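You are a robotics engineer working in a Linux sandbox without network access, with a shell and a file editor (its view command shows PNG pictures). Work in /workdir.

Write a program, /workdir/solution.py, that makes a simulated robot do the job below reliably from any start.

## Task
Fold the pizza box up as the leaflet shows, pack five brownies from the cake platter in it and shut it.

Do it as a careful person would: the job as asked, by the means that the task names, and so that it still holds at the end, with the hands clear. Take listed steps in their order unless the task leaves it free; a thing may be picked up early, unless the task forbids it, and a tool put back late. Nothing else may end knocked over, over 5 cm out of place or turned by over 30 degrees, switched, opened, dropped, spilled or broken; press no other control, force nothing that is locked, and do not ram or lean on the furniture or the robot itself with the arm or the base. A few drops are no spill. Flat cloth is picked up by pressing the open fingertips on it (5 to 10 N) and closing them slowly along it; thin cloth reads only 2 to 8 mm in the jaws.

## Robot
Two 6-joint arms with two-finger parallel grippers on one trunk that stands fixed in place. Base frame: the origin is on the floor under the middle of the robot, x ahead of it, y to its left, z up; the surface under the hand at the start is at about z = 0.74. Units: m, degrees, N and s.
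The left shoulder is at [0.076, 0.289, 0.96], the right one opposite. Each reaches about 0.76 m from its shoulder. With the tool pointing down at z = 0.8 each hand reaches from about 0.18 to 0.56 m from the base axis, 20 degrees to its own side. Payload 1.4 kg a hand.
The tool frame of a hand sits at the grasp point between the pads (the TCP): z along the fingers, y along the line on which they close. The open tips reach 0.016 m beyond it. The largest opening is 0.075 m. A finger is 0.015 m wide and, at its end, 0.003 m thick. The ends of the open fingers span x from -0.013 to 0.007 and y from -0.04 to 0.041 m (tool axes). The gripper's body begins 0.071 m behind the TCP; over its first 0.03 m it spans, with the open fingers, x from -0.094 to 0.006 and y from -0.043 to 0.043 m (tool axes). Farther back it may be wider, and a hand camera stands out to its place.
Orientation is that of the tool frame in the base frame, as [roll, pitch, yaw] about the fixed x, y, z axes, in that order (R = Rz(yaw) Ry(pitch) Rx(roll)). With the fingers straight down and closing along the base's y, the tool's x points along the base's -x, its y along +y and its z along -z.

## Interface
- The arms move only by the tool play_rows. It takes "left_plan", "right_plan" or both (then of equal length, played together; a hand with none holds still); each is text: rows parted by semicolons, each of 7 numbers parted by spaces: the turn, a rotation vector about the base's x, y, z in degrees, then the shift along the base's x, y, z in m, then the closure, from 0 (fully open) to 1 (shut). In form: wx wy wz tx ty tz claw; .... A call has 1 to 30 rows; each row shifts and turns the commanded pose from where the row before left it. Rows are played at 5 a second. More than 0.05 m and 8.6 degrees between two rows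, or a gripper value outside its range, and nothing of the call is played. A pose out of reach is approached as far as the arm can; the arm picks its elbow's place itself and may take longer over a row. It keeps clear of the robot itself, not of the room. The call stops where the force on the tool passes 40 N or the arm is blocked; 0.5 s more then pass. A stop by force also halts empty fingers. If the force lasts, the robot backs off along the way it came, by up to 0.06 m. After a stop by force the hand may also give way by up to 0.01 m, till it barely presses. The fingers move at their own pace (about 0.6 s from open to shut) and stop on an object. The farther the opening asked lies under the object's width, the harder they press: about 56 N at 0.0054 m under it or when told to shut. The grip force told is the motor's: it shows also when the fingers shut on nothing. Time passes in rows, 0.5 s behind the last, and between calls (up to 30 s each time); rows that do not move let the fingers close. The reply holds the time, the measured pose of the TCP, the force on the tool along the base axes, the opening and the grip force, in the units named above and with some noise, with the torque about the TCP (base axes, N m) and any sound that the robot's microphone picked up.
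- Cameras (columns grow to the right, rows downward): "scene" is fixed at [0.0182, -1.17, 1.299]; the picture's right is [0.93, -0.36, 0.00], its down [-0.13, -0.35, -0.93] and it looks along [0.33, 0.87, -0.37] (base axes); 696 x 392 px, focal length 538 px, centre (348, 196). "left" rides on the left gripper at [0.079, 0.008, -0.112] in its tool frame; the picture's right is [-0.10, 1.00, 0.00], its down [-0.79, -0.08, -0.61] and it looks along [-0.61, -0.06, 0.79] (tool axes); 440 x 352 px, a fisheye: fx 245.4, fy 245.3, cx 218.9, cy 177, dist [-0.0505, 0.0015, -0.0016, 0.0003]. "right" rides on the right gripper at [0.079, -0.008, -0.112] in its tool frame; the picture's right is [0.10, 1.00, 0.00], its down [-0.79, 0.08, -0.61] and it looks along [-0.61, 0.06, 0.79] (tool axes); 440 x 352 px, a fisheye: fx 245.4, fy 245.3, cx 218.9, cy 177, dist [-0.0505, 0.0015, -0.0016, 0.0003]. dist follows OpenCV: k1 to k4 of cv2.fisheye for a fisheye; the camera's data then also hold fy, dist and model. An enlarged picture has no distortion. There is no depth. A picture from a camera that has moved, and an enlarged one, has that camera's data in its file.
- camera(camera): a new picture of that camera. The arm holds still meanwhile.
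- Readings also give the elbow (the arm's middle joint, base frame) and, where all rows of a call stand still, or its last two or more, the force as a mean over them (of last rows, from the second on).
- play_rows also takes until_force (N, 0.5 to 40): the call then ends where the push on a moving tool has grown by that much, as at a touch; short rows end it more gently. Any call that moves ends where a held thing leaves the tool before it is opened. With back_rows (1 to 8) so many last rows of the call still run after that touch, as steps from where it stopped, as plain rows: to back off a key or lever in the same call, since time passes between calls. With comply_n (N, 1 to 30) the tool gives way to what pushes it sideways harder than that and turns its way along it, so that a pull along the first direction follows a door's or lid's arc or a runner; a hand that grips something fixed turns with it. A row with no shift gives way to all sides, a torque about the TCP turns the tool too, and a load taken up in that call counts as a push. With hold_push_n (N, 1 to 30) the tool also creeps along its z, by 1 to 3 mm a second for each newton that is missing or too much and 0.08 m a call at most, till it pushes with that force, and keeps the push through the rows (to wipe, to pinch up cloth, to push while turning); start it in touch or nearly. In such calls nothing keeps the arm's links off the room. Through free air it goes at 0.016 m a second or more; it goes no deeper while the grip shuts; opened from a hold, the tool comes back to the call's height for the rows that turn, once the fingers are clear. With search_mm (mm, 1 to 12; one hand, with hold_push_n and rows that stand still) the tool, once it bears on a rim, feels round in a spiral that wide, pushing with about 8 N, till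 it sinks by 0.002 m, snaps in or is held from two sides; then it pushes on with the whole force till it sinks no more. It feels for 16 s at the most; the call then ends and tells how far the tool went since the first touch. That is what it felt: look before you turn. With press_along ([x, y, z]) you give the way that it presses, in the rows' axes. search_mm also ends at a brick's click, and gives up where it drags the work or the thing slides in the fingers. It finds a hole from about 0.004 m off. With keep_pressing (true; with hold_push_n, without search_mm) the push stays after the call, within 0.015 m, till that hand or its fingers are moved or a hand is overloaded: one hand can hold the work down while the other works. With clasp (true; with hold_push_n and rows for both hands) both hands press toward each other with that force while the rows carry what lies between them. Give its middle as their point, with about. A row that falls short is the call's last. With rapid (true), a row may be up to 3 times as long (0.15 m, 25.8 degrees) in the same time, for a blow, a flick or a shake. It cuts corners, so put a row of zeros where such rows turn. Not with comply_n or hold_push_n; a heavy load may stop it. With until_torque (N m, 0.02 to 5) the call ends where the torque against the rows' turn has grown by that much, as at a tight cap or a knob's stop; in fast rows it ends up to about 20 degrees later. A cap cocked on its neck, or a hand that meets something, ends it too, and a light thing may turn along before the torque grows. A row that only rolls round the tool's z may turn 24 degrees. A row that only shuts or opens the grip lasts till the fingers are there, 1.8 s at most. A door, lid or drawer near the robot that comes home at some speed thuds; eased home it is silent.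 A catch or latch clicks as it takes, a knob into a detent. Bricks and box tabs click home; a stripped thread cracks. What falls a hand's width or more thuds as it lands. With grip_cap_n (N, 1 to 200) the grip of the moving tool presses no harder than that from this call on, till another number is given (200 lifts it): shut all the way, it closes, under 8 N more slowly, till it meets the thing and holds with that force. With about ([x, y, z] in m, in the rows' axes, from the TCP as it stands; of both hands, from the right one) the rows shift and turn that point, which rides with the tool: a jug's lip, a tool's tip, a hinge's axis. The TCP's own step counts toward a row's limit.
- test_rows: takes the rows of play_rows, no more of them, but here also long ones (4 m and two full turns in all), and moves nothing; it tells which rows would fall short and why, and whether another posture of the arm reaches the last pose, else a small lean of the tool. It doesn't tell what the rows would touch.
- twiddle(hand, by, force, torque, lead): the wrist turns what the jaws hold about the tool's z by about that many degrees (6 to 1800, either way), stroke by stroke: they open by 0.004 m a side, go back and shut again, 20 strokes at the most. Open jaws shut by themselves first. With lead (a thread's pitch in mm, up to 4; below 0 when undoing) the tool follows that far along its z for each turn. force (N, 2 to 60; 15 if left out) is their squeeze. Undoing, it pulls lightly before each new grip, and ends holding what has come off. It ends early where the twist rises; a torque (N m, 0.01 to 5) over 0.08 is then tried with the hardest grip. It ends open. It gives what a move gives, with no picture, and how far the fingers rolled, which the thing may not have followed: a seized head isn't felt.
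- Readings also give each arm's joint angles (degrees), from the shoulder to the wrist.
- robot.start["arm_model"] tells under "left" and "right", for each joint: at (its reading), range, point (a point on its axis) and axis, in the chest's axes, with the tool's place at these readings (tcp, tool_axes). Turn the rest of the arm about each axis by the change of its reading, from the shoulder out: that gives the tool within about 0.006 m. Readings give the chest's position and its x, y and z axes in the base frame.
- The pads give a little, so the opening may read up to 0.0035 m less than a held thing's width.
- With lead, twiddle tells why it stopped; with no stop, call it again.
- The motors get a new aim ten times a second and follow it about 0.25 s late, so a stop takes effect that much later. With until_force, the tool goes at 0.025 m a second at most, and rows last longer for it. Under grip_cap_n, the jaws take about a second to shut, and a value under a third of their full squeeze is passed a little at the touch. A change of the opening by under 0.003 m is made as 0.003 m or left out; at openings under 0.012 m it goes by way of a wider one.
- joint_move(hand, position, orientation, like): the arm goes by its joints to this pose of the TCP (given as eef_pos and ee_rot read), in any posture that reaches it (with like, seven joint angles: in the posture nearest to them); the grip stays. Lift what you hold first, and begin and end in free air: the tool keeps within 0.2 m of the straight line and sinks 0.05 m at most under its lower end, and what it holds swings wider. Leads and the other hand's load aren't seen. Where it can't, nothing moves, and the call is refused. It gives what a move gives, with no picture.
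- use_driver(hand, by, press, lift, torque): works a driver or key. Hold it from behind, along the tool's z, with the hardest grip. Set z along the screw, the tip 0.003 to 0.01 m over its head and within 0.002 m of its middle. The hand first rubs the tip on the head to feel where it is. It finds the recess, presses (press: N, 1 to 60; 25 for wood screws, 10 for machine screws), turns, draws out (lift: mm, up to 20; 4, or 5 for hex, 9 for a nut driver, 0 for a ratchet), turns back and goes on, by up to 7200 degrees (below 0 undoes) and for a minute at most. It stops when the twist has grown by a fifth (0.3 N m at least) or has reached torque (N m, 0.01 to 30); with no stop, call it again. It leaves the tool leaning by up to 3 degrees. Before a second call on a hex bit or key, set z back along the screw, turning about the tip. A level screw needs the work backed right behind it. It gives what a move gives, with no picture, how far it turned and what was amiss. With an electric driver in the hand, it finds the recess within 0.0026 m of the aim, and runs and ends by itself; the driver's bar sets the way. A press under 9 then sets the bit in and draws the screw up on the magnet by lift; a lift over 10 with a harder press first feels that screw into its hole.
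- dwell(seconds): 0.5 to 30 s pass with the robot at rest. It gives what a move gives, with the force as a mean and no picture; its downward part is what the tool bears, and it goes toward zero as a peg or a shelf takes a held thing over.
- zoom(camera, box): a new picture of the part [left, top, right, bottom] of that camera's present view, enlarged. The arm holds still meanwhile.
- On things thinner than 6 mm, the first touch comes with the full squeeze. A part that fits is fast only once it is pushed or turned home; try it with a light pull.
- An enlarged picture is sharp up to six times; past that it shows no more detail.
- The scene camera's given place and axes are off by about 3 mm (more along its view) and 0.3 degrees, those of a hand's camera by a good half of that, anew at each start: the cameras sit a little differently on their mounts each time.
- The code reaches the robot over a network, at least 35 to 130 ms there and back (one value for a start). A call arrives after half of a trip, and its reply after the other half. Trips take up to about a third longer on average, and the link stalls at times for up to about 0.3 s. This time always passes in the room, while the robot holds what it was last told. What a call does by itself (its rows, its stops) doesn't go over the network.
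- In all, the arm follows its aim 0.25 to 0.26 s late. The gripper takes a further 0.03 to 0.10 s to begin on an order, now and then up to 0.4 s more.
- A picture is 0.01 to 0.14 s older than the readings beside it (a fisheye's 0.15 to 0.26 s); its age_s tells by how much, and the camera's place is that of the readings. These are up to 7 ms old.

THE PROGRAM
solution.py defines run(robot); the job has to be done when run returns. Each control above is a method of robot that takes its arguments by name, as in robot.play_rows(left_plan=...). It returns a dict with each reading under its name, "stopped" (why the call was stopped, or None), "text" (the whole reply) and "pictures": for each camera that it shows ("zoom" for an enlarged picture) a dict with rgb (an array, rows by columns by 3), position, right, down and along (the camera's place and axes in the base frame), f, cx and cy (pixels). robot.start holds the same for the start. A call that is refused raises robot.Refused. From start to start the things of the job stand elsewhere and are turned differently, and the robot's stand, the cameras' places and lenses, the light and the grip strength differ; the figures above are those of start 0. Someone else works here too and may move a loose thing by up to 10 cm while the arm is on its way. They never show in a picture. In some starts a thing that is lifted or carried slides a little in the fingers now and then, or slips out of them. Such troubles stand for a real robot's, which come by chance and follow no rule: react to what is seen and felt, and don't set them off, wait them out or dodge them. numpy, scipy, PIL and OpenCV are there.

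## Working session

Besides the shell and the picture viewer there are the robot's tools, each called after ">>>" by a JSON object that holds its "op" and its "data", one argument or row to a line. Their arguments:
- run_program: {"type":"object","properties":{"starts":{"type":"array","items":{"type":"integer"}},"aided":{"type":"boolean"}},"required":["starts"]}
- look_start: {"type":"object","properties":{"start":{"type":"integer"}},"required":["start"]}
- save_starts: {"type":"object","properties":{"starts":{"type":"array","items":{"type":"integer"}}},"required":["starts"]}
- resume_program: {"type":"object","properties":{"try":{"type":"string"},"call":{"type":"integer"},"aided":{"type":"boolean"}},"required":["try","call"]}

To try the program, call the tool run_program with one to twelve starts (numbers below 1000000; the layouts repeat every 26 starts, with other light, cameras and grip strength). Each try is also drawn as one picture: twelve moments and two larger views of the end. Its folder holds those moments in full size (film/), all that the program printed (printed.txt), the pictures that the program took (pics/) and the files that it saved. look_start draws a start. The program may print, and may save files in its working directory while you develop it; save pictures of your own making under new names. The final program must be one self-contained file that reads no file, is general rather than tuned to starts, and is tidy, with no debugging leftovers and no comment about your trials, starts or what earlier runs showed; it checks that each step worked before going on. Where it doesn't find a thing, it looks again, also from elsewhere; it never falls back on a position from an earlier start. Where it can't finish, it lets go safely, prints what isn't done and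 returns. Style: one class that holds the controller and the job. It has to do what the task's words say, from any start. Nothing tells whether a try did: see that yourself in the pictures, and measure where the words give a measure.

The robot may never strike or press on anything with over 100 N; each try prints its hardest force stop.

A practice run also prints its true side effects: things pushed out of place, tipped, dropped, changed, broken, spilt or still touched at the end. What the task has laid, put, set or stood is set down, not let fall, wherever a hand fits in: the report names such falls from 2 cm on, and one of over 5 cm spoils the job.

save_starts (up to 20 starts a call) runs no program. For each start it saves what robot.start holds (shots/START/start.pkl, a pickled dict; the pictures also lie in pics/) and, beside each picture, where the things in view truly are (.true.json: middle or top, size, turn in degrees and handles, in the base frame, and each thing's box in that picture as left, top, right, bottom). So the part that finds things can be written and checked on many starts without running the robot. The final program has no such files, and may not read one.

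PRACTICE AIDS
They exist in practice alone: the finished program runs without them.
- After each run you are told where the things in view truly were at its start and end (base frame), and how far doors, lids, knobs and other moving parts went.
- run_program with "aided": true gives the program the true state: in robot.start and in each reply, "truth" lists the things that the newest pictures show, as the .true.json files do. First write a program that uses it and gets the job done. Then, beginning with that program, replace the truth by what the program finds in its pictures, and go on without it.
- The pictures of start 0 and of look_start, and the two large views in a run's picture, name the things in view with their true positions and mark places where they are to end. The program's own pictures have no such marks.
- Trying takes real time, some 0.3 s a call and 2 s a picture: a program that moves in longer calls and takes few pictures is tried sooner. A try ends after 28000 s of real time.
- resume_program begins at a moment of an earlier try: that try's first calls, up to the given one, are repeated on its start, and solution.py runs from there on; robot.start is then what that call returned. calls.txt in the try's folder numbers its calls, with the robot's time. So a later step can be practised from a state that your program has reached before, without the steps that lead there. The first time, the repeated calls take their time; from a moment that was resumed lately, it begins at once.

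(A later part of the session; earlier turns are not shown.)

```bash
cd /workdir; cat src/c_move.py src/e_two.py
```

```text
    def snap(self, hand):
        """A picture from a hand's camera, without its colour cast: the gripper's body, at the bottom, is grey."""
        picture = self.robot.camera(camera=hand)['pictures'][hand]
        grey = picture['rgb'][300:, 170:280].mean((0, 1))
        return {**picture, 'rgb': develop(picture['rgb'], self.gain.setdefault(hand, grey.mean() / grey))}

    def balance(self, hand, picture):
        """Set the colours of a hand's camera so that the table round the flat blank is grey and the blank as light as usual."""
        view = self.from_above(hand, self.without_gripper(hand, picture), CARD, self.state[BOX][:2] - (0.15, 0.42), (60, 140), 0.005)
        _, warmth, light = colour_planes(view)
        card, table = view[(warmth > 0.17) & (light > 2 * DARK)], view[(warmth < 0.13) & (light > DARK)]
        if min(len(card), len(table)) > 300:
            tint = TABLE_TINT / np.median(table, 0)
            self.gain[hand] *= tint / tint[1] * CARD_GREEN / np.median(card[:, 1])

    def overhead(self, hand, x, y, height, yaw, pitch):
        """Take a hand to a view of the table; y and yaw are given as for the left hand."""
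        self.glide(hand, Way(vec(x, y * SIDE[hand], TABLE + height), attitude(yaw * SIDE[hand], pitch), OPEN, np.zeros(6)))

    def look(self, hand):
        """Find the box from where the hand is, or else from farther off."""
        for view in (None, (0.28, 0.1, 0.22, 0, -6), (0.3, 0.25, 0.23, -40, -3), (0.3, 0, 0.2, -20, 0), (0.4, 0.2, 0.2, -70, 0)):
            if view:
                self.let_go()
                self.overhead(hand, *view)
            picture = self.snap(hand)
            if self.observe(hand, picture):
                return picture
        raise GiveUp('the box is not to be seen')

    # ------------------------------------------------------------ what the arms can reach

    def way(self, point, tool, width, tip=TIP, force=NONE, at=None):
        """A waypoint, given in the box frame: the tool's point tip is there, and pushes with force (or at does)."""
        origin, axes = self.box_frame()
        tool = axes @ tool
        arm, force = np.broadcast_arrays(tool @ (tip if at is None else at), force @ axes.T)
        return Way(origin + point @ axes.T - tool @ tip, tool, width, np.concatenate([force, cross(arm, force)], -1))

    def carried(self, way, place):
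        """The waypoint as it would be if the box stood at this place (x, y, yaw)."""
        swing = spin((place[..., 2:] - self.state[BOX][2]) * Z)
        return Way(place * [1, 1, 0] + TABLE * Z + apply(swing, way.tcp - self.box_frame()[0]), swing @ way.tool, way.width,
                   np.concatenate([apply(swing, way.wrench[..., :3]), apply(swing, way.wrench[..., 3:])], -1))

    def motor_angles(self, hand, way):
        """The joints' readings at a waypoint, how far the command must lie beyond them, and the reach to spare."""
        errors = self.state[ARM[hand]]
        q, spare = inverse(self.root[hand] + errors[12:15], way.tcp, way.tool)
        jacobian, weight = forward(self.root[hand], q)[2:4]
        give = apply(undo(jacobian), way.wrench) / STIFFNESS
        strain = np.linalg.norm(apply(jacobian[..., :3, :], give), axis=-1)
        give = give * (MOST_STRAIN / np.maximum(strain, MOST_STRAIN))[..., None]
        return q - errors[:6] - errors[6:12] * weight + FLEX * give, give, np.minimum(spare - 0.004, 0.4 * (0.125 - strain))

    def margin(self, hand, way):
        """How far a waypoint is within the arm's limits, in degrees of its joints or in mm."""
        q, give, spare = self.motor_angles(hand, way)
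        tcp, tool, *_, forearm = forward(self.root[hand], q + give)
        hull = tcp[..., None, :] + HULL @ undo(tool)
        ledge = (outside(hull, *LEDGE) - LEDGE_GAP - 0.012 * (np.abs(hull[..., 1]) > 0.22)).min(-1)
        ledge = np.minimum(ledge, outside(hull - self.root[hand], *COLUMN).min(-1) - LEDGE_GAP)
        for points, gap in ((hull, 0.046), (forearm, 0.09)):
            ledge = np.minimum(ledge, np.linalg.norm(points[..., :2] - POLE, axis=-1).min(-1) - gap)
        joints = [np.minimum(a - JOINT_RANGE[:, 0], JOINT_RANGE[:, 1] - a).min(-1) for a in (q, q + give)]
        elbow = np.minimum(q, q + give)[..., 2] - ELBOW_BEND - np.radians(8)
        return np.minimum(1000 * np.minimum(spare, ledge - self.shy[hand]), np.degrees(np.min([elbow, *joints], 0)))

    def leeway(self, way, points):
        """The gap in mm between a hand at a waypoint and points that are given in the box frame."""
        origin, axes = self.box_frame()
        local = (origin + np.r_[points, [-Z]] @ axes.T - way.tcp[..., None, :]) @ way.tool
        body = np.minimum(outside(local, vec(-0.044, 0, -0.13), vec(0.05, 0.06, 0.07)),
                          outside(local, vec(0.05, 0, -0.125), vec(0.05, 0.02, 0.025)))
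        local[..., 1] = np.abs(np.abs(local[..., 1]) - np.asarray(way.width)[..., None] / 2)
        normals, distances = finger_faces(0)
        return 1000 * np.minimum((local @ normals.T - distances).max(-1), body).min(-1)

    # ------------------------------------------------------------ moving the arms

    def rebase(self, hand, width, stopped=False):
        """Take the arm's present pose as the start of its next move. After a stop the robot does so, too."""
        q = inverse(self.root[hand], *self.read_pose(hand))[0]
        lag = 0 * q if stopped else inverse(self.root[hand], *self.command[hand])[0] - q
        self.lag[hand] = np.clip(lag, -2.5 * FRICTION_LAG, 2.5 * FRICTION_LAG)
        self.joints[hand], self.command[hand] = q, forward(self.root[hand], q + self.lag[hand])[:2]
        self.aim[hand] = Way(*self.true_pose(hand), width, np.zeros(6))

    def row_count(self, hand, way, step, by_joints):
        ends = sum(self.motor_angles(hand, stack([self.aim[hand], way]))[:2])
        tcp, tool = forward(self.root[hand], ends)[:2]
        swing = np.abs(ends[1] - ends[0]).max() / 0.23 if by_joints else np.linalg.norm(rotvec_of(tool[1] @ tool[0].T)) / 0.115
        return int(max(np.linalg.norm(tcp[1] - tcp[0]) / step, abs(way.width - self.aim[hand].width) / step, swing)) + 1

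    def row(self, hand, way, share, by_joints):
        """The row that goes on to this share of the leg to a waypoint. It allows for the joints' give and friction."""
        partway = between(self.aim[hand], way, share)
        if by_joints:
            first, last = sum(self.motor_angles(hand, stack([self.aim[hand], way]))[:2])
            q, give = first + (last - first) * (1 - np.cos(np.pi * share) + 2 * share) / 4, 0
        else:
            q, give, _ = self.motor_angles(hand, partway)
        lag, change = self.lag[hand], q - self.joints[hand]
        most = np.maximum(FRICTION_LAG, np.abs(lag) - 0.2 * np.abs(change))
        self.lag[hand] = np.clip(lag + 6 * change, -np.where(lag < 0, most, FRICTION_LAG), np.where(lag > 0, most, FRICTION_LAG))
        (from_tcp, from_tool), (tcp, tool) = self.command[hand], forward(self.root[hand], q + give + self.lag[hand])[:2]
        self.joints[hand], self.command[hand] = q, (tcp, tool)
        return np.r_[np.degrees(rotvec_of(tool @ from_tool.T)), tcp - from_tcp, np.clip(1 - partway.width / OPEN, 0, 1)]

    def move(self, plans, step=0.035, still=0, by_joints=False, **options):
        """Play each hand's waypoints, in step with the other's. Tells whether they were played to their end."""
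        rows, legs = [], []
        last = max(map(len, plans.values())) - 1
        for leg in range(last + 1):
            ends = {hand: ways[min(leg, len(ways) - 1)] for hand, ways in plans.items()}
            count = max(self.row_count(hand, end, step, by_joints) for hand, end in ends.items())
            easing = [count - 0.25] * bool(still and leg == last)
            for share in np.r_[1:count, easing, count] / count:
                row = np.array([self.row(hand, end, share, by_joints) for hand, end in ends.items()])
                size = max(np.linalg.norm(row[:, :3], axis=1).max() / 8.5, np.linalg.norm(row[:, 3:6], axis=1).max() / 0.049)
                parts = int(size / (3 if by_joints else 1)) + 1
                rows += [row / ([parts] * 6 + [1])] * parts
                legs += [leg] * parts
            self.aim.update(ends)
        rows = np.array(rows + [rows[-1] * ([0] * 6 + [1])] * still)
        if still:                                          # the fingers answer sooner than the arm
            rows[1:, :, 6] = rows[:-1, :, 6].copy()
        for first in range(0, len(rows), 30):
            texts = {hand + '_plan': ';'.join(' '.join('%.5f' % value for value in row) for row in rows[first:first + 30, number])
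                     for number, hand in enumerate(plans)}
            self.reading = self.robot.play_rows(**texts, **options, **({'rapid': True} if by_joints else {}))
            self.clicks += self.reading['text'].count('click')
            stopped, short = self.reading['stopped'], re.search(r'out of reach[^(]*\(row (\d+)', self.reading['text'])
            if stopped:
                self.recover(plans)
                slipped = re.search(r'row (\d+).*held thing left', stopped)
                leg = legs[min(first + int(slipped.group(1)), len(legs)) - 1] if slipped else None
                return bool(slipped) and self.move({hand: ways[min(leg, len(ways) - 1):] for hand, ways in plans.items()},
                                                   step, still, by_joints, **options)
            if short:
                for number, hand in enumerate(plans):
                    self.take_back(hand, rows[first + int(short.group(1)) - 1:, number])
                return False
        return True

    def take_back(self, hand, rows):
        """Strike from the record of a hand's command the rows that were not played: all but a part of the first."""
        told = re.search(hand + r' hand out of reach(.*?)short by ([\d.]+) m and ([\d.]+) deg', self.reading['text'])
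        lacking = np.hypot(float(told.group(2)), 0.002 * float(told.group(3))) if told else 0
        rows[0] *= lacking / max(np.linalg.norm(rows[0, :6] * np.repeat([0.002, 1], 3)), lacking, 1e-6)
        self.shy[hand] = min(self.shy[hand] + 0.001 * bool(told and 'meet the robot' in told.group(1)), 0.006)
        (tcp, tool), held = self.command[hand], self.aim[hand]
        for row in rows[::-1]:
            tcp, tool = tcp - row[3:6], spin(-np.radians(row[:3])) @ tool
        self.rebase(hand, held.width)
        self.command[hand], self.aim[hand] = (tcp, tool), self.aim[hand]._replace(wrench=held.wrench)

    def recover(self, moved):
        """After a stop, go on from where the arms are, and press on the box again."""
        for hand in HANDS:
            held = self.aim[hand]
            self.rebase(hand, held.width, stopped=True)
            if hand in self.bracing and hand not in moved:
                self.move({hand: [held._replace(tcp=self.aim[hand].tcp)]})

    def miss(self, hand, way):
        return np.linalg.norm(self.aim[hand].tcp - way.tcp)

    def settle(self, plans, tolerance=0.002, **options):
        """Move through free air, and correct the last pose till it is met. Tells whether it nearly is."""
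        for _ in range(3):
            if self.move(plans, still=1, **options):
                for hand, ways in plans.items():
                    self.rebase(hand, ways[-1].width)
            miss = max(self.miss(hand, ways[-1]) for hand, ways in plans.items())
            if miss < tolerance:
                break
            plans, options = {hand: ways[-1:] for hand, ways in plans.items()}, {}
        return miss < max(tolerance, 0.005)

    def glide(self, hand, way, tolerance=0.02):
        """Travel to a waypoint in free air, over the top of the box. The other hand is parked first, if it is idle."""
        if OTHER[hand] not in self.bracing and not (self.holding and hand == 'right'):
            self.park(OTHER[hand])
        return self.settle({hand: self.over_the_box(hand, way)}, tolerance, step=0.06, by_joints=True)

    def over_the_box(self, hand, way):
        height = TABLE + max(0.045 + self.rim()[:, 2].max(), 0.075)
        return [lifted(end, max(height - end.tcp[2], 0)) for end in (self.aim[hand], way) if end.tcp[2] < height - 0.01] + [way]

    def park(self, hand):
        spot = Way(vec(0.3, 0.45 * SIDE[hand], TABLE + 0.24), attitude(), OPEN, np.zeros(6))
        if np.linalg.norm(self.aim[hand].tcp - spot.tcp) > 0.03:
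            self.settle({hand: self.over_the_box(hand, spot)}, 0.03, step=0.06, by_joints=True)

    # ------------------------------------------------------------ lifting a panel off the table

    def pinch_way(self, hinge, along, tool, lean=0.0, width=None, press=0, up=0.0, squeeze=0.0):
        """The jaws are astride of a panel that lies nearly flat, with the inner fingertip on the panel's parent."""
        panel, (breadth, span, _) = PANELS[hinge], PINCH[hinge]
        width, inset = width or min(span + 0.012, OPEN), span - breadth * cos(self.angle(hinge))
        spot = panel.hinge + along * np.abs(cross(panel.outward, Z)) - inset * panel.outward + (CARD + up) * Z
        return self.way(spot, turn(cross(panel.outward, Z), lean) @ tool, width - squeeze,
                        TIP - np.sign(tool[:, 1] @ panel.outward) * (width / 2 + 0.001) * Y,
                        -press * (Z + 0.1 * (lean > 3) * panel.outward))

    def pinch_phases(self, hinge, along, tool):
        """Waypoints to come over a flat panel, to press beside its crease, and to come away after leaning over."""
        at, (_, span, lean) = partial(self.pinch_way, hinge, along, tool), PINCH[hinge]
        return [[at(up=0.085), at(up=0.012)], [at(up=up) for up in (0.008, 0.004, 0)] + [at(press=press) for press in (4, 9, 14)],
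                [at(lean, span, 7)], [at(lean, press=3), at(lean, up=0.006), at(17, up=0.03), at(up=0.085)]]

    def pinch(self, choice):
        """Lift a panel's edge: catch it with the outer fingertip, and lean the hand over on the inner one.
        Tells whether the edge stayed in the jaws."""
        hand, (above, down, ease, away), (hinge, _, tool) = choice.hand, choice.phases(), choice.phases.args
        at, rest, (breadth, span, lean) = partial(self.pinch_way, *choice.phases.args), self.angle(hinge), PINCH[hinge]
        press, crease = 22, cross(PANELS[hinge].outward, Z)
        self.settle({hand: above[1:]}, 0.0025)
        self.move({hand: down}, still=1)
        tilt = -2.2 * 0.07 / span - np.degrees(self.in_box(hand, TIP)[1][2, 1]) * np.sign(tool[:, 1] @ PANELS[hinge].outward)
        self.move({hand: [at(tilt / 2, press=14), at(tilt, press=15), at(tilt, press=19), at(tilt, press=press)]})
        for _ in range(4):                                 # tilt on till the outer finger, too, bears on the table
            if self.reading[hand + '_ft_torque'] @ self.box_frame()[1] @ crease < -0.29 * span * self.reading[hand + '_contact_force'][2]:
                tilt -= 1.1
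                self.move({hand: [at(tilt, press=press)]})
        self.move({hand: [at(tilt, span, press, squeeze=0.013 if hinge in SIDES else 0.005)]}, still=2, grip_cap_n=14)
        inset, share = self.width(hand) - breadth * cos(rest), np.linspace(0, 1, 10)[1:]
        height = np.minimum(breadth * sin(rest) + inset * sin(lean * share), 0.8 * breadth)
        widths, squeezes = inset * cos(lean * share) + np.sqrt(breadth ** 2 - height ** 2), 0.008 + 0.012 * share
        self.move({hand: [at(lean * part, width, press, squeeze=squeeze) for part, width, squeeze in zip(share, widths, squeezes)]},
                  step=0.05, still=15, grip_cap_n=14)
        held = self.reading[hand + '_gripper_force'] > 6 if hinge in SIDES else self.width(hand) > widths[-1] - squeezes[-1] + 0.005
        self.settle({hand: ease + away}, 0.03, grip_cap_n=200)
        self.disturb(0.004, 1.5)
        if hinge == 'near side' and not held:              # its angle hardly shows from straight above
            hand = 'right'
            self.overhead(hand, max(self.state[BOX][0] - 0.13, 0.28), 0.13 - self.state[BOX][1], 0.22, 0, -6)
            self.expect(hinge, rest + 12, 16)
        else:
            self.expect(hinge, *((max(rest + 3, 19), 3) if held else (max(rest, 7), 4.9)))
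        self.look(hand)
        return held

    # ------------------------------------------------------------ the sides

    @staticmethod
    def side_choices(phases, side, pitches=(0, 12, 25)):
        """Ways to work on a side: with either hand, somewhere along it, the tool leaning toward the hand's own side."""
        return [Choice(15 * abs(along) + 0.08 * pitch + (yaw == 90 * SIDE[hand]), hand,
                       partial(phases, side, along, turn(X, -SIDE[hand] * pitch) @ attitude(yaw)))
                for hand, along, yaw, pitch in product(HANDS, (0, 0.035, -0.035, 0.07, -0.07), (90, -90), pitches)]

    def side_way(self, side, along, tool, angle, depth, moment=0, press=2):
        """The shut jaws hold a side at an angle, their tips so far from its crease."""
        panel = PANELS[side]
        swing = turn(cross(panel.outward, Z), angle - 90)
        way = self.way(panel.hinge + along * Y + CARD / 2 * Z + depth * swing[:, 2], swing @ tool, 0, force=-press * Z)
        return way._replace(wrench=way.wrench + np.r_[NONE, moment * self.box_frame()[1] @ cross(panel.outward, Z)])

    def grip_phases(self, side, along, tool):
        """Waypoints to come astride of a side whose edge is off the table, and to shut the jaws, which stands it up."""
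        panel, rest = PANELS[side], self.angle(side)
        edge, height = SIDE_HEIGHT * cos(rest) + 0.01, np.clip(SIDE_HEIGHT * sin(rest) - 0.019, 0.004, 0.02)
        bear = np.interp(rest, (30, 60), (6, 0))

        def at(share, up=0.0, press=0):
            width = share * min(edge + 0.02, OPEN)
            return self.way(panel.hinge + along * Y + (0.003 + share * (edge - 0.003)) * panel.outward + (height + up) * Z,
                            turn(cross(Z, panel.outward), 4 * share) @ tool, width,
                            TIP + np.sign(tool[:, 1] @ panel.outward) * width / 2 * Y, -press * Z)

        return [[at(1, 0.09), at(1, 0.04), at(1)], [at(share, press=bear) for share in np.linspace(7 / 8, 0, 8)]
                + [self.side_way(side, along, tool, 90, height + 0.004, press=bear)]]

    def twist_side_phases(self, side, along, tool, depth=0.02):
        """Waypoints to turn a gripped side over till its ears meet the floor, and to stand it up again."""
        at = partial(self.side_way, side, along, tool, depth=depth)
        return [[at(angle, moment=np.interp(angle, (90, 125, 150), (0.1, 0.25, 0.5))) for angle in np.linspace(90, 150, 7)],
                [at(angle) for angle in (130, 110, 90)]]

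    def grip_side(self, choice):
        """Take hold of a side and tell whether that worked."""
        hand, (above, shut) = choice.hand, choice.phases()
        self.settle({hand: above[1:2]}, 0.003)
        self.move({hand: above[2:]}, step=0.02, still=1)
        self.move({hand: shut[:-1]}, grip_cap_n=30)
        self.move({hand: shut[-1:]}, still=2, grip_cap_n=200)
        self.disturb(0.006, 2)
        if self.layers(hand) == 1:
            self.aim[hand] = self.side_way(*choice.phases.args, 90, self.depth(hand))._replace(wrench=shut[-1].wrench)
            self.move({hand: [self.side_way(*choice.phases.args, 90, self.depth(hand))]})
            return True
        self.release(hand)
        self.expect(choice.phases.args[0], self.angle(choice.phases.args[0]) + 10, 12)
        return False

    def depth(self, hand):
        """How far the fingertips are over the crease of the upright side that they grip."""
        return self.in_box(hand, TIP)[0][2] - CARD / 2

    def layers(self, hand):
        """How many layers of card a hand's shut jaws hold."""
        return np.searchsorted([0.001, 0.0036, 0.009], self.width(hand))

    def twist_side(self, side, then):
        """Grip a side, turn it over so far that it springs back upright, and leave the box ready for what comes then."""
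        places, effort = self.places()
        grips = [grip for grip in self.side_choices(self.grip_phases, side) if self.plan([grip])[0] > -8] or self.side_choices(self.grip_phases, side)
        twists = [grip._replace(phases=partial(self.twist_side_phases, *grip.phases.args)) for grip in grips]
        twist = self.plan(twists, places, effort)[1]
        grip = self.arrange([grips[twists.index(twist)]._replace(cost=-8)])
        if self.grip_side(grip):
            depth = self.depth(grip.hand)
            self.take_along(grip.hand, [twist])
            over, back = twist.phases(depth=depth)
            self.move({grip.hand: over}, still=3)
            self.move({grip.hand: back}, still=1)
            self.expect(side, 80, 4)
            if self.layers(grip.hand) == 1:
                self.take_along(grip.hand, then)
            else:
                self.expect(side, 65, 18)
            self.release(grip.hand)
            for ear in EARS:
                if PANELS[ear].parent == side:
                    self.expect(ear, -5, 4)
        self.look(grip.hand)

    def fold_sides(self):
        """The side comes first whose edge is best within reach, and that lets the other one be brought there."""
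        sides = SIDES[::1 if self.table_edge < 0.205 else -1]
        pinches = [self.side_choices(self.pinch_phases, side, (0,)) for side in sides]
        for side, choices, then in zip(sides, pinches, (pinches[1], self.wall_choices())):
            for _ in range(12):
                if self.angle(side) < 16:
                    self.pinch(self.arrange(choices))
                elif self.angle(side) < 71:
                    self.twist_side(side, then)
            if self.angle(side) < 66:
                raise GiveUp('the %s does not stay up' % side)

    # ------------------------------------------------------------ the ears

    def posed(self, name, angles):
        """Rotation and shift that take a panel from the flat blank into the box frame, with some hinges at these angles."""
        folds = self.state[FOLDS].copy()
        folds[[HINGES.index(hinge) for hinge in angles]] = np.radians(list(angles.values()))
        return (part[NAMES.index(name)] for part in fold_blank(folds))

    def behind(self, hinge, angle, tool, lever, off, push, along=0):
        """The waypoint at which the shut fingers touch the back of a panel, so far from its crease."""
        panel, (rotation, shift) = PANELS[hinge], self.posed(hinge, {hinge: angle})
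        tip, back = rotation @ (panel.hinge + lever * panel.outward + along * Y) + shift, -rotation[:, 2]
        tip[2] = max(tip[2] + np.interp(angle, (-10, 30), (0.008, 0)), 0.02)
        normals, distances = finger_faces(0)
        edge = (RIM_POINT[RIM_PANEL == NAMES.index(hinge)] @ rotation.T + shift - tip) @ tool + TIP
        rates = normals @ (back @ tool)
        crossings = (edge @ normals.T - distances) / np.where(np.abs(rates) < 1e-6, 1e-6, rates)
        enter, leave = np.where(rates > -1e-6, crossings, -1).max(1), np.where(rates > -1e-6, 1, crossings).min(1)
        clear = max([np.abs(back @ tool) @ vec(0.008, 0.003, 0), *leave[leave > enter]])
        return self.way(tip + (clear + CARD / 2 + off) * back, tool, 0, force=-push * back)

    def flatten_phases(self, side, pitch, yaw):
        """Waypoints to come down behind a standing side, to push it nearly flat onto the floor, and to let it rise."""
        start, (end, press), panel = self.angle(side), SIDE_PUSH, PANELS[side]
        tool, slant = turn(X, 10) @ attitude(yaw), 8 * (side == 'far side')

        def at(angle, off=0.0, load=0):
            swing = turn(cross(panel.outward, Z), angle)
            spot = np.interp(angle, (125, 150), (0.037, 0.044)) * panel.outward - (CARD / 2 + off) * Z
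            return self.way(panel.hinge + vec(0, -0.04, CARD / 2) + swing @ spot,
                            turn(Y, np.interp(angle, (90, 140), (-pitch, slant))) @ tool, 0, TIP + 0.008 * panel.outward,
                            load * (np.interp(angle, (start, 125, 143), (0.5, 4, 9)) * swing[:, 2] - np.interp(angle, (135, end), (0, press)) * Z))

        down = self.behind(side, start - 5, turn(Y, -pitch) @ tool, 0.046, 0.007, 0, -0.04)
        return [[lifted(down, 0.06), lifted(down, 0.03), down], [at(angle, load=1) for angle in np.linspace(start, end, 9)],
                [at(135, 0.002), at(110, 0.01), at(90, 0.018)]]

    def flatten_side(self, side):
        """A side that was turned over in the jaws still leans outward: push it farther, so that it rests upright."""
        choices = [Choice(0.15 * pitch + 0.03 * abs(yaw), 'right', partial(self.flatten_phases, side, pitch, yaw), True)
                   for pitch, yaw in product((0, 12, 24), (0, -25, 25))]
        above, over, back = self.arrange(choices).phases()
        self.settle({'right': above[1:2]}, 0.004)
        self.move({'right': above[2:] + over}, step=0.02, still=SET)
        self.settle({'right': back + [lifted(back[-1], 0.05)]}, 0.03)
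        self.disturb(0.003, 1)
        self.expect(side, 92, 4)
        for ear in EARS:
            if PANELS[ear].parent == side:
                self.expect(ear, -32, 12)
        self.look('right')

    def flatten_sides(self):
        """A side has been pushed far enough if the floor has bent its back ear outward."""
        for side, ear in [*zip(SIDES, EARS)] * 2:
            if self.angle(ear) > -20:
                self.flatten_side(side)

    def ear_phases(self, ear, end, pitch):
        """Waypoints to come down behind an ear, to push it right over, and to let it spring back."""
        start, sense = self.angle(ear), np.sign(PANELS[ear].hinge[:2]).prod()

        def at(angle, off=0.0, push=0.0):
            yaw = np.interp(angle, (-25, 5, 30, 150), (0, -25, -25, 5) if 'near' in ear else (0, 0, 0, 25))
            lever = min(np.interp(angle, (70, 130), (0.054, 0.049)), np.interp(angle - start, (-4, 0, 25), (0.026, 0.042, 0.054)))
            return self.behind(ear, angle, turn(Y, -pitch) @ attitude(sense * yaw), lever, off, push)

        down = at(start - np.clip(2 * self.doubt(ear), 4, 20), 0.009)
        return [[lifted(down, 0.08), lifted(down, 0.04), down],
                [at(angle, push=np.interp(angle, (start, start + 30, 155), (0.3, 0.9, 1.9))) for angle in np.linspace(start, end, end // 12)],
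                [at(0.85 * end, 0.003), at(0.7 * end, 0.006), at(0.58 * end, 0.009), lifted(at(0.58 * end, 0.009), 0.08)]]

    def fold_ear(self, ear, end):
        """Push an ear in to some angle with one hand, while the other holds the box down."""
        hand = 'left' if 'front' in ear else 'right'
        if hand in self.bracing:
            self.let_go()
        choices = [Choice(0.15 * pitch, hand, partial(self.ear_phases, ear, end, pitch), True) for pitch in (0, 12, 24)]
        above, over, back = self.arrange(choices).phases()
        self.settle({hand: above[1:2]}, 0.004)
        self.move({hand: above[2:] + over}, step=0.025, still=SET)
        self.settle({hand: back}, 0.03)
        self.disturb(0.003, 1)
        self.expect(PANELS[ear].parent, self.angle(PANELS[ear].parent) + 2, 4.5)
        self.expect(ear, 0.53 * end, 22)
        self.look(hand)

    def fold_ears(self):
        for ear in EARS * 3:
            end = EAR_PUSH[ear.split()[1]]
            if self.angle(ear) < 0.4 * end:
                self.fold_ear(ear, end)
        if min(map(self.angle, EARS)) < 45:
            raise GiveUp('an ear does not stay folded in')

    def inspect(self, guesses):
        """Look at the whole box from above, and measure the hinges that have a guess (angle, spread) anew."""
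        self.let_go()
        self.glide('left', self.way(vec(0, 0.13, 0.15), attitude(-80), OPEN))
        for hinge, guess in guesses.items():
            self.expect(hinge, *guess)
        picture = self.look('left')
        for hinge in guesses:
            if self.doubt(hinge) > 5:
                self.expect(hinge, self.angle(hinge), 4.5)
        return picture
```

```bash
cd /workdir; cat src/i_shut.py src/z_run.py; cat dev/wrap.py; cat /tmp/l6.py
```

```text
    # ------------------------------------------------------------ shutting the lid

    def shut_phases(self, across, pitch):
        """Waypoints to come behind the lid, to stand it up, to lead its wings and then its flap in, to press it down
        and to come away."""
        rest, bent, at = self.angle('back wall'), self.angle('lid'), partial(self.lid_way, across, pitch)
        over = [at(*step, push=2) for step in ((92, 28, 0.13, 58), (92, 42, 0.12, 50), (92, 55, 0.11, 40), (90, 71, 0.105, 30))
                if sum(step[:2]) > min(rest + bent, 150)]
        if rest + bent < 60:                               # the hand comes under the lid as low as the table lets it
            come = [at(19, 0, 0.225, 72, 0.03), at(19, 0, 0.165, 72, 0.011)]
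            rise = [at(*step, push=1) for step in ((30, 0, 0.165, 72), *self.RISE)] + [at(90, 9, 0.14, 64, push=0.5)]
        else:
            come, rise = [at(rest, bent, 0.12, np.interp(rest + bent, (100, 160), (64, 32)), off) for off in (0.06, 0.02)], []
        return [come, rise, over, [at(90, bent, 0.105, lean, push=2) for bent, lean in ((75, 28), (79, 26), (84, 24))],
                [at(90, 90, 0.105, 22, push=push) for push in (3, 8)], [at(90, 90, 0.105, 22, off) for off in (0.004, 0.03, 0.12)]]

    def lid_path(self, across, pitch):
        return [way for phase in self.shut_phases(across, pitch) for way in phase[:1] + phase[-1:]]

    def in_front(self, *steps):
        """Waypoints of the left hand's shut fingers in front of the box, from steps of y and z in mm and their lean."""
        return {'left': [self.way(vec(0, y, z) / 1000, turn(X, -lean) @ attitude(), 0) for y, z, lean in steps]}

    def lower_lid(self, higher):
        """Push the lid over with the right hand, while the left one steadies the box and then tucks the flap in,
        so many mm higher than usual. If the flap lands on the front wall, it is pushed in deeper."""
        lying = self.angle('back wall') + self.angle('lid') < 60
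        self.park('right')
        if lying:
            self.take_box(28, 0.03)
            place = vec(max(0.35, self.table_edge + 0.08), 0.15, 0)
            if np.linalg.norm((place - self.state[BOX]) * [1, 0.8, 0.2]) > 0.015:
                self.slide('left', place)
            self.hold_still(12, 28)
        choice = self.easiest([Choice(60 * abs(across) + 0.1 * pitch, 'right', partial(self.lid_path, across, pitch))
                               for across, pitch in product((0, 0.025, 0.05, -0.03, -0.06), (0, 12, 24))], False)
        come, rise, over, tuck, press, away = self.shut_phases(*choice.phases.args)
        self.glide('right', lifted(come[0], 0.12 * lying))
        if not self.settle({'right': come}, 0.005) and self.miss('right', come[-1]) > 0.02:
            raise GiveUp('the lid is out of reach')
        if lying:
            self.move({'right': rise}, step=0.016, still=1)
            self.leave_box(28, 0.03)
        self.settle(self.in_front((125, 70, 38), (112, 27, 38)), 0.004, step=0.02)
        self.move(self.in_front((106, 27, 38)), step=0.01)
        self.move({'right': over}, step=0.012, still=1)
        self.move(self.in_front((135, 35, 38), (140, 80, 45)), step=0.02)
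        for depth in (79, 73, 67):
            self.settle(self.in_front((130, 110 + higher, 55)), 0.003, step=0.02)
            self.move(self.in_front((103, 94 + higher, 55), (depth, 80 + higher, 55)), step=0.008, still=1)
            self.move({'right': tuck, **self.in_front((depth, 72, 55), (depth + 2, 66, 55), (90, 63, 55))}, step=0.005, still=2)
            self.move(self.in_front((130, 76, 55)), step=0.025)
            self.move({'right': press[:1]}, step=0.01, still=2)
            if self.in_box('right', TIP)[0][2] < 0.066:
                self.move({'right': press}, step=0.01, still=SET)
                break
            self.move({'right': over[-1:]}, step=0.01, still=2)
        self.settle({'right': away, **self.in_front((200, 150, 30))}, 0.03, step=0.012)
        self.disturb(0.008, 3)

    def shut(self):
        """Shut the lid till it is seen to lie level, with the brownies hidden."""
        for higher in (0, -6, 6, 0):
            self.lower_lid(higher)
            self.park('right')
            picture = self.inspect({'back wall': (88, 4), 'lid': (80, 12)})
            showing = np.sum(self.find_brownies('left', picture, CARD, self.state[BOX][:2], vec(0.07, 0.07))[:, 3] > 0.65)
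            if showing < 2 and self.angle('back wall') + self.angle('lid') > 171:
                return
            for hinge, lying, ajar in (('back wall', 22, 62), ('lid', 0, 50)):
                self.expect(hinge, lying if showing > 3 else ajar, 4)
        raise GiveUp('the lid does not stay shut')

    # ------------------------------------------------------------ the whole job

    def retire(self):
        """Let go of the box and take both hands out of the way."""
        self.move({'right': [self.aim['right']._replace(width=OPEN, wrench=np.zeros(6))]} if self.holding else
                  {hand: [self.aim[hand]] for hand in HANDS}, still=1, grip_cap_n=200)
        if self.holding:
            self.settle({'right': [lifted(self.aim['right'], 0.05)]}, 0.03)
            self.park('right')
            self.reset(TILT, 0, 0)
            self.leave_box()
        self.let_go()
        for hand in HANDS:
            self.park(hand)

    def steps(self):
        return [('find the blank and the brownies', self.survey), ('fold the sides up', self.fold_sides),
                ('stand the sides upright', self.flatten_sides), ('fold the ears in', self.fold_ears),
                ('roll the front wall over the ears', self.fold_front_wall),
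                ('crease the back wall, the wings and the flap', self.fold_lid), ('pack five brownies', self.pack),
                ('shut the lid', self.shut)]

    def run(self):
        steps = self.steps()
        try:
            while steps:
                steps[0][1]()
                del steps[0]
        except (GiveUp, self.robot.Refused) as trouble:
            print('Stopped: %s. Not done: %s.' % (trouble, '; '.join(name for name, _ in steps)))
        self.retire()


def run(robot):
    PizzaBoxJob(robot).run()


# ---------------------------------------------------------------- DEV
import os, sys, pickle, glob, traceback
np.set_printoptions(precision=1, suppress=True, linewidth=220)
START = int(re.findall(r'start(\d+)', os.getcwd())[-1]) if 'start' in os.getcwd() else -1
START_DRY = '/dry' in os.getcwd()
def short(n): return {'front wall':'FW','wall top':'WT','inner wall':'IW','back wall':'BW','lid':'L','flap':'FL'}.get(n) or n[0]+''.join(w[0] for w in n.split()[1:]).upper()
def own(n): return n[10:].replace('left', 'far').replace('right', 'near').replace('lid wing', 'wing').replace('lid flap', 'flap')
def pad(j):
    n = TILT + 1 - len(j.state); j.state = np.pad(j.state, (0, n)); j.spread = np.pad(j.spread, (0, n))
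class Spy:
    def __init__(s, robot):
        s.r, s.start, s.n, s.Refused = robot, robot.start, 0, robot.Refused
        s.ang, s.seen, s.box, s.br, s.t, s.tilt = {}, {}, None, [], 0, 0; s.trace = [(0, 'start', {}, {a: b for a, b in robot.start.items() if a not in ('pictures', 'truth')})]; s.take(robot.start)
    def take(s, r):
        s.t = r.get('time_s', s.t); T = r.get('truth') or []
        s.seen = {own(t['name']): t['now'] for t in T if 'now' in t}; s.ang.update(s.seen)
        for t in T:
            if t['name'] == 'pizza box': s.box = vec(*t['centre'][:2], (t['yaw'] + 360) % 360 - 180); s.tilt = t['tilt']
        b = [t for t in T if t['name'] == 'brownie']
        if b: s.br = b
    def __getattr__(s, name):
        def f(**k):
            r = getattr(s.r, name)(**k); s.n += 1; s.take(r); s.last = r; s.trace.append((s.n, name, k, {a: b for a, b in r.items() if a not in ('pictures', 'truth')})); return r
        return f
class Dev(PizzaBoxJob):
    SAVE = None
    def __init__(s, robot, resume=None):
        s.out = open('log.txt', 'w', buffering=1); s.snaps = {}; s.pics = []; s.told = {}
        super().__init__(Spy(robot))
        if resume:
            S = pickle.load(open(glob.glob('/workdir/runs/%s_start%d' % (resume, START))[0] + '/snaps.pkl', 'rb'))
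            t = min(S, key=lambda t: abs(t - robot.start['time_s'])); d = pickle.loads(S[t]); s.robot.n = d.pop('n'); s.robot.ang = {**d.pop('ang'), **s.robot.ang}
            d['aim'] = {h: Way(*w) for h, w in d['aim'].items()}; d['bracing'] = set(d['bracing']); s.__dict__.update(d); pad(s); s.gain.update({h: g.mean() / g for h, g in s.__dict__.pop('grey', {}).items()}); s.snaps[t] = S[t]; s.say('resumed at call', s.robot.n, 't', t, robot.start['time_s'])
    def say(s, *a): print(*a, file=s.out)
    def keep(s):
        d = {k: v for k, v in s.__dict__.items() if k not in ('robot', 'out', 'snaps', 'pics', 'told', 'hold', 'out_dir')}
        d['aim'] = {h: tuple(w) for h, w in s.aim.items()}
        d['reading'] = {k: v for k, v in s.reading.items() if k != 'pictures'}
        s.snaps[s.robot.t] = pickle.dumps({**d, 'n': s.robot.n, 'ang': dict(s.robot.ang)})
    def where(s):
        fr = [f for f in traceback.extract_stack() if f.name not in ('move', 'where', 'observe', 'head', 'settle', 'glide', 'look', 'plan', '<module>', 'run', 'main')]
        return '%s:%d' % (fr[-1].name[:9], fr[-1].lineno) if fr else ''
    def head(s):
        R = s.robot; ch = {n: v for n, v in R.seen.items() if abs(v - s.told.get(n, 0)) >= 1}; s.told.update(ch)
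        b = '' if R.box is None else ' B%.0f,%.0f,%.1f%s' % (R.box[0] * 1e3, R.box[1] * 1e3, R.box[2], ' tilt%s' % R.tilt if R.tilt else '')
        if b == s.told.get('b'): b = ''
        else: s.told['b'] = b
        return '#%d t%.0f %s%s %s' % (R.n, R.t, s.where(), b, ' '.join('%s=%.0f' % (short(n), v) for n, v in ch.items()))
    def move(s, plans, *a, **k):
        ok = super().move(plans, *a, **k); o = ''
        if START_DRY:
            for h, w in plans.items():
                m = s.margin(h, stack(w))
                if m.min() < 2: o += ' MARG%s%.0f@%d/%d' % (h[0], m.min(), m.argmin(), len(m))
            g = s.between(s.occupied('left', s.aim['left'], True), s.occupied('right', s.aim['right'], True))
            if g < 5: o += ' GAP%.0f' % g
        for h in plans:
            p, T = s.in_box(h, TIP + (s.FINGERTIP(h) if hasattr(s, 'FINGERTIP') else 0)); F = np.array(s.reading[h + '_contact_force']) @ s.box_frame()[1]
            o += ' |%s %.0f,%.0f,%.0f w%.1f g%.0f F%.0f,%.0f,%.0f' % (h[0], *p * 1e3, s.width(h) * 1e3, s.reading[h + '_gripper_force'], *F)
        x = [l for l in s.reading['text'].split('\n') if 'out of reach' in l or 'ound' in l[:8] or 'hear' in l or 'lick' in l]
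        s.say(s.head() + o, (s.reading['stopped'] or '')[-110:], *[l[-150:] for l in x]); s.keep()
        return ok
    def rebase(s, *a, **k):
        super().rebase(*a, **k)
        if len(s.aim) == 2: s.keep()
    def fit(s, *a):
        r = super().fit(*a); s.match = r[2], r[3], len(a[3]) == 4 and (a[3][0] > 20 or s.anew) if a[3][0] != 14 else False; s.anew = s.match[2]; return r
    def observe(s, hand, picture):
        s.anew = False
        s.pics.append(dict(n=s.robot.n, hand=hand, pic=picture, state=s.state.copy(), spread=s.spread.copy(), reading={k: v for k, v in s.reading.items() if k not in ('pictures', 'truth')}, aim=dict(s.aim), sighted=set(s.sighted), ang=dict(s.robot.ang), box=s.robot.box))
        ok = super().observe(hand, picture); R = s.robot; e = s.state[BOX]
        A = ' '.join('%s~%.0f(%.0f)±%.0f' % (short(n), s.angle(n), R.ang.get(n, 0), s.doubt(n)) for n in HINGES if max(abs(s.angle(n)), abs(R.ang.get(n, 0))) > 1.5)
        s.say(s.head(), 'SEE', hand[0], 'ok' if ok else 'FAIL', '%.2f %d %s' % (s.match[0], s.match[1], 'anew' * s.match[2]), 'est %.0f,%.0f,%.1f' % (e[0] * 1e3, e[1] * 1e3, np.degrees(e[2])), A); s.keep()
        return ok
    def plan(s, choices, places=None, *a):
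        import time; t = time.process_time(); sc, c, p = r = super().plan(choices, places, *a); A = getattr(c.phases, 'args', ())[:4]
        eul = lambda T: Rotation.from_matrix(T @ np.diag([-1., 1, -1])).as_euler('zxy', degrees=True).round()
        if len(choices) > 1 or places is not None or s.where().startswith('arrange'): s.say('PLAN', s.where(), 's%.0f %s %s' % (sc, (p * [1e3, 1e3, 57.3]).round() if places is not None else '-', c.hand[0]), *[eul(x) if np.ndim(x) == 2 else x for x in A], 'cpu%.1f' % (time.process_time() - t))
        if sc < 0 and places is None and s.where().startswith('arrange'):
            for c2 in choices[:3]: s.say('   WHY', s.why(c2.hand, stack([w for ph in c2.phases() for w in ph])))
        return r
    def why(s, hand, way):
        q, give, spare = s.motor_angles(hand, way); tcp, tool, *_, balls = forward(s.root[hand], q + give); hull = tcp[..., None, :] + HULL @ undo(tool)
        P = dict(ledge=1e3 * (outside(hull, *LEDGE) - LEDGE_GAP - 0.012 * (np.abs(hull[..., 1]) > 0.22)).min(-1), col=1e3 * (outside(hull - s.root[hand], *COLUMN).min(-1) - LEDGE_GAP), spare=1e3 * spare, table=s.over_table(way), all=s.margin(hand, way))
        for k, v in enumerate(np.degrees(np.minimum(q + give - JOINT_RANGE[:, 0], JOINT_RANGE[:, 1] - q - give)).T): P['j%d' % (k + 1)] = v
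        return ' '.join('%s%.0f@%d' % (k + '=', v.min(), v.argmin()) for k, v in P.items() if v.min() < 8)
    def settle(s, plans, tolerance=0.002, **k):
        ok = super().settle(plans, tolerance, **k)
        if not ok: s.say('MISS', *['%s %.0f' % (h[0], 1e3 * np.linalg.norm(s.aim[h].tcp - w[-1].tcp)) for h, w in plans.items()])
        return ok
    def go(s, last=99):
        s.stage = getattr(s, 'stage', 0)
        for name, step in s.steps()[s.stage:last]:
            step(); s.stage += 1; s.mark('stage%d' % s.stage)
            if s.stage == 1: s.say('EDGES table %.3f platter %.3f loose' % (s.table_edge, s.platter_edge), np.array(s.loose) * [1e3, 1e3, 1, 10])
            pickle.dump(s.snaps, open('snaps.pkl', 'wb'))
    def mark(s, tag):
        R = s.robot; m = 'MARK %s #%d t%.0f ' % (tag, R.n, R.t) + ' '.join('%s=%.0f' % (short(n), v) for n, v in R.ang.items() if abs(v) > 1.5); s.say(m); START >= 0 and print(m if tag in ('stop', 'end') else ' '.join(m.split()[1:4]), end='; '); s.keep()
def main(robot, steps, resume=None, cls=None, retire=False):
    j = (cls or Dev)(robot, resume)
    try: steps(j)
    except GiveUp as e: print('GIVEUP', e); j.say('GIVEUP', e)
    except Exception: print(traceback.format_exc()[-700:]); j.say(traceback.format_exc())
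    if retire:
        try: j.mark('stop'); j.retire()
        except Exception: print(traceback.format_exc()[-700:]); j.say(traceback.format_exc())
    j.mark('end'); pickle.dump(j.robot.trace, open('trace.pkl', 'wb')); pickle.dump(j.snaps, open('snaps.pkl', 'wb')); pickle.dump([{**p, 'aim': {h: tuple(w) for h, w in p['aim'].items()}} for p in j.pics], open('pics.pkl', 'wb'))
exec(open('/workdir/dev/rep/lab.py').read())
def f(seed):
    j=setup(seed,(.37,0,0),dict(fS=(92,91),nS=(92,91),fFE=(85,90),nFE=(85,90),fBE=(85,85),nBE=(85,85),FW=(90,90),WT=(90,90),IW=(90,90)),log='/tmp/rep/l%d.txt'%seed)
    j.stage=5; t=time.time()
    try: j.go()
    except GiveUp as e: return 'GIVEUP %s'%e
    except Exception: return traceback.format_exc()[-600:]
    return ' '.join('%s%.0f'%(short(n),a) for n,a in j.w.angles().items())+' t%.0f real%.0f'%(j.w.t,time.time()-t)
def g(seed):
    j=setup(seed,(.37,0,0),dict(fS=(92,91),nS=(92,91),fFE=(85,90),nFE=(85,90),fBE=(85,85),nBE=(85,85),FW=(90,90),WT=(90,90),IW=(90,90)),log='/tmp/rep/l%d.txt'%seed,blind=False)
    j.stage=5; t=time.time()
    try: j.go()
    except GiveUp as e: return 'GIVEUP %s'%e
    except Exception: return traceback.format_exc()[-600:]
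    return ' '.join('%s%.0f'%(short(n),a) for n,a in j.w.angles().items())+' t%.0f real%.0f'%(j.w.t,time.time()-t)
for r in pmap(g,(1,4)): print(r)
```

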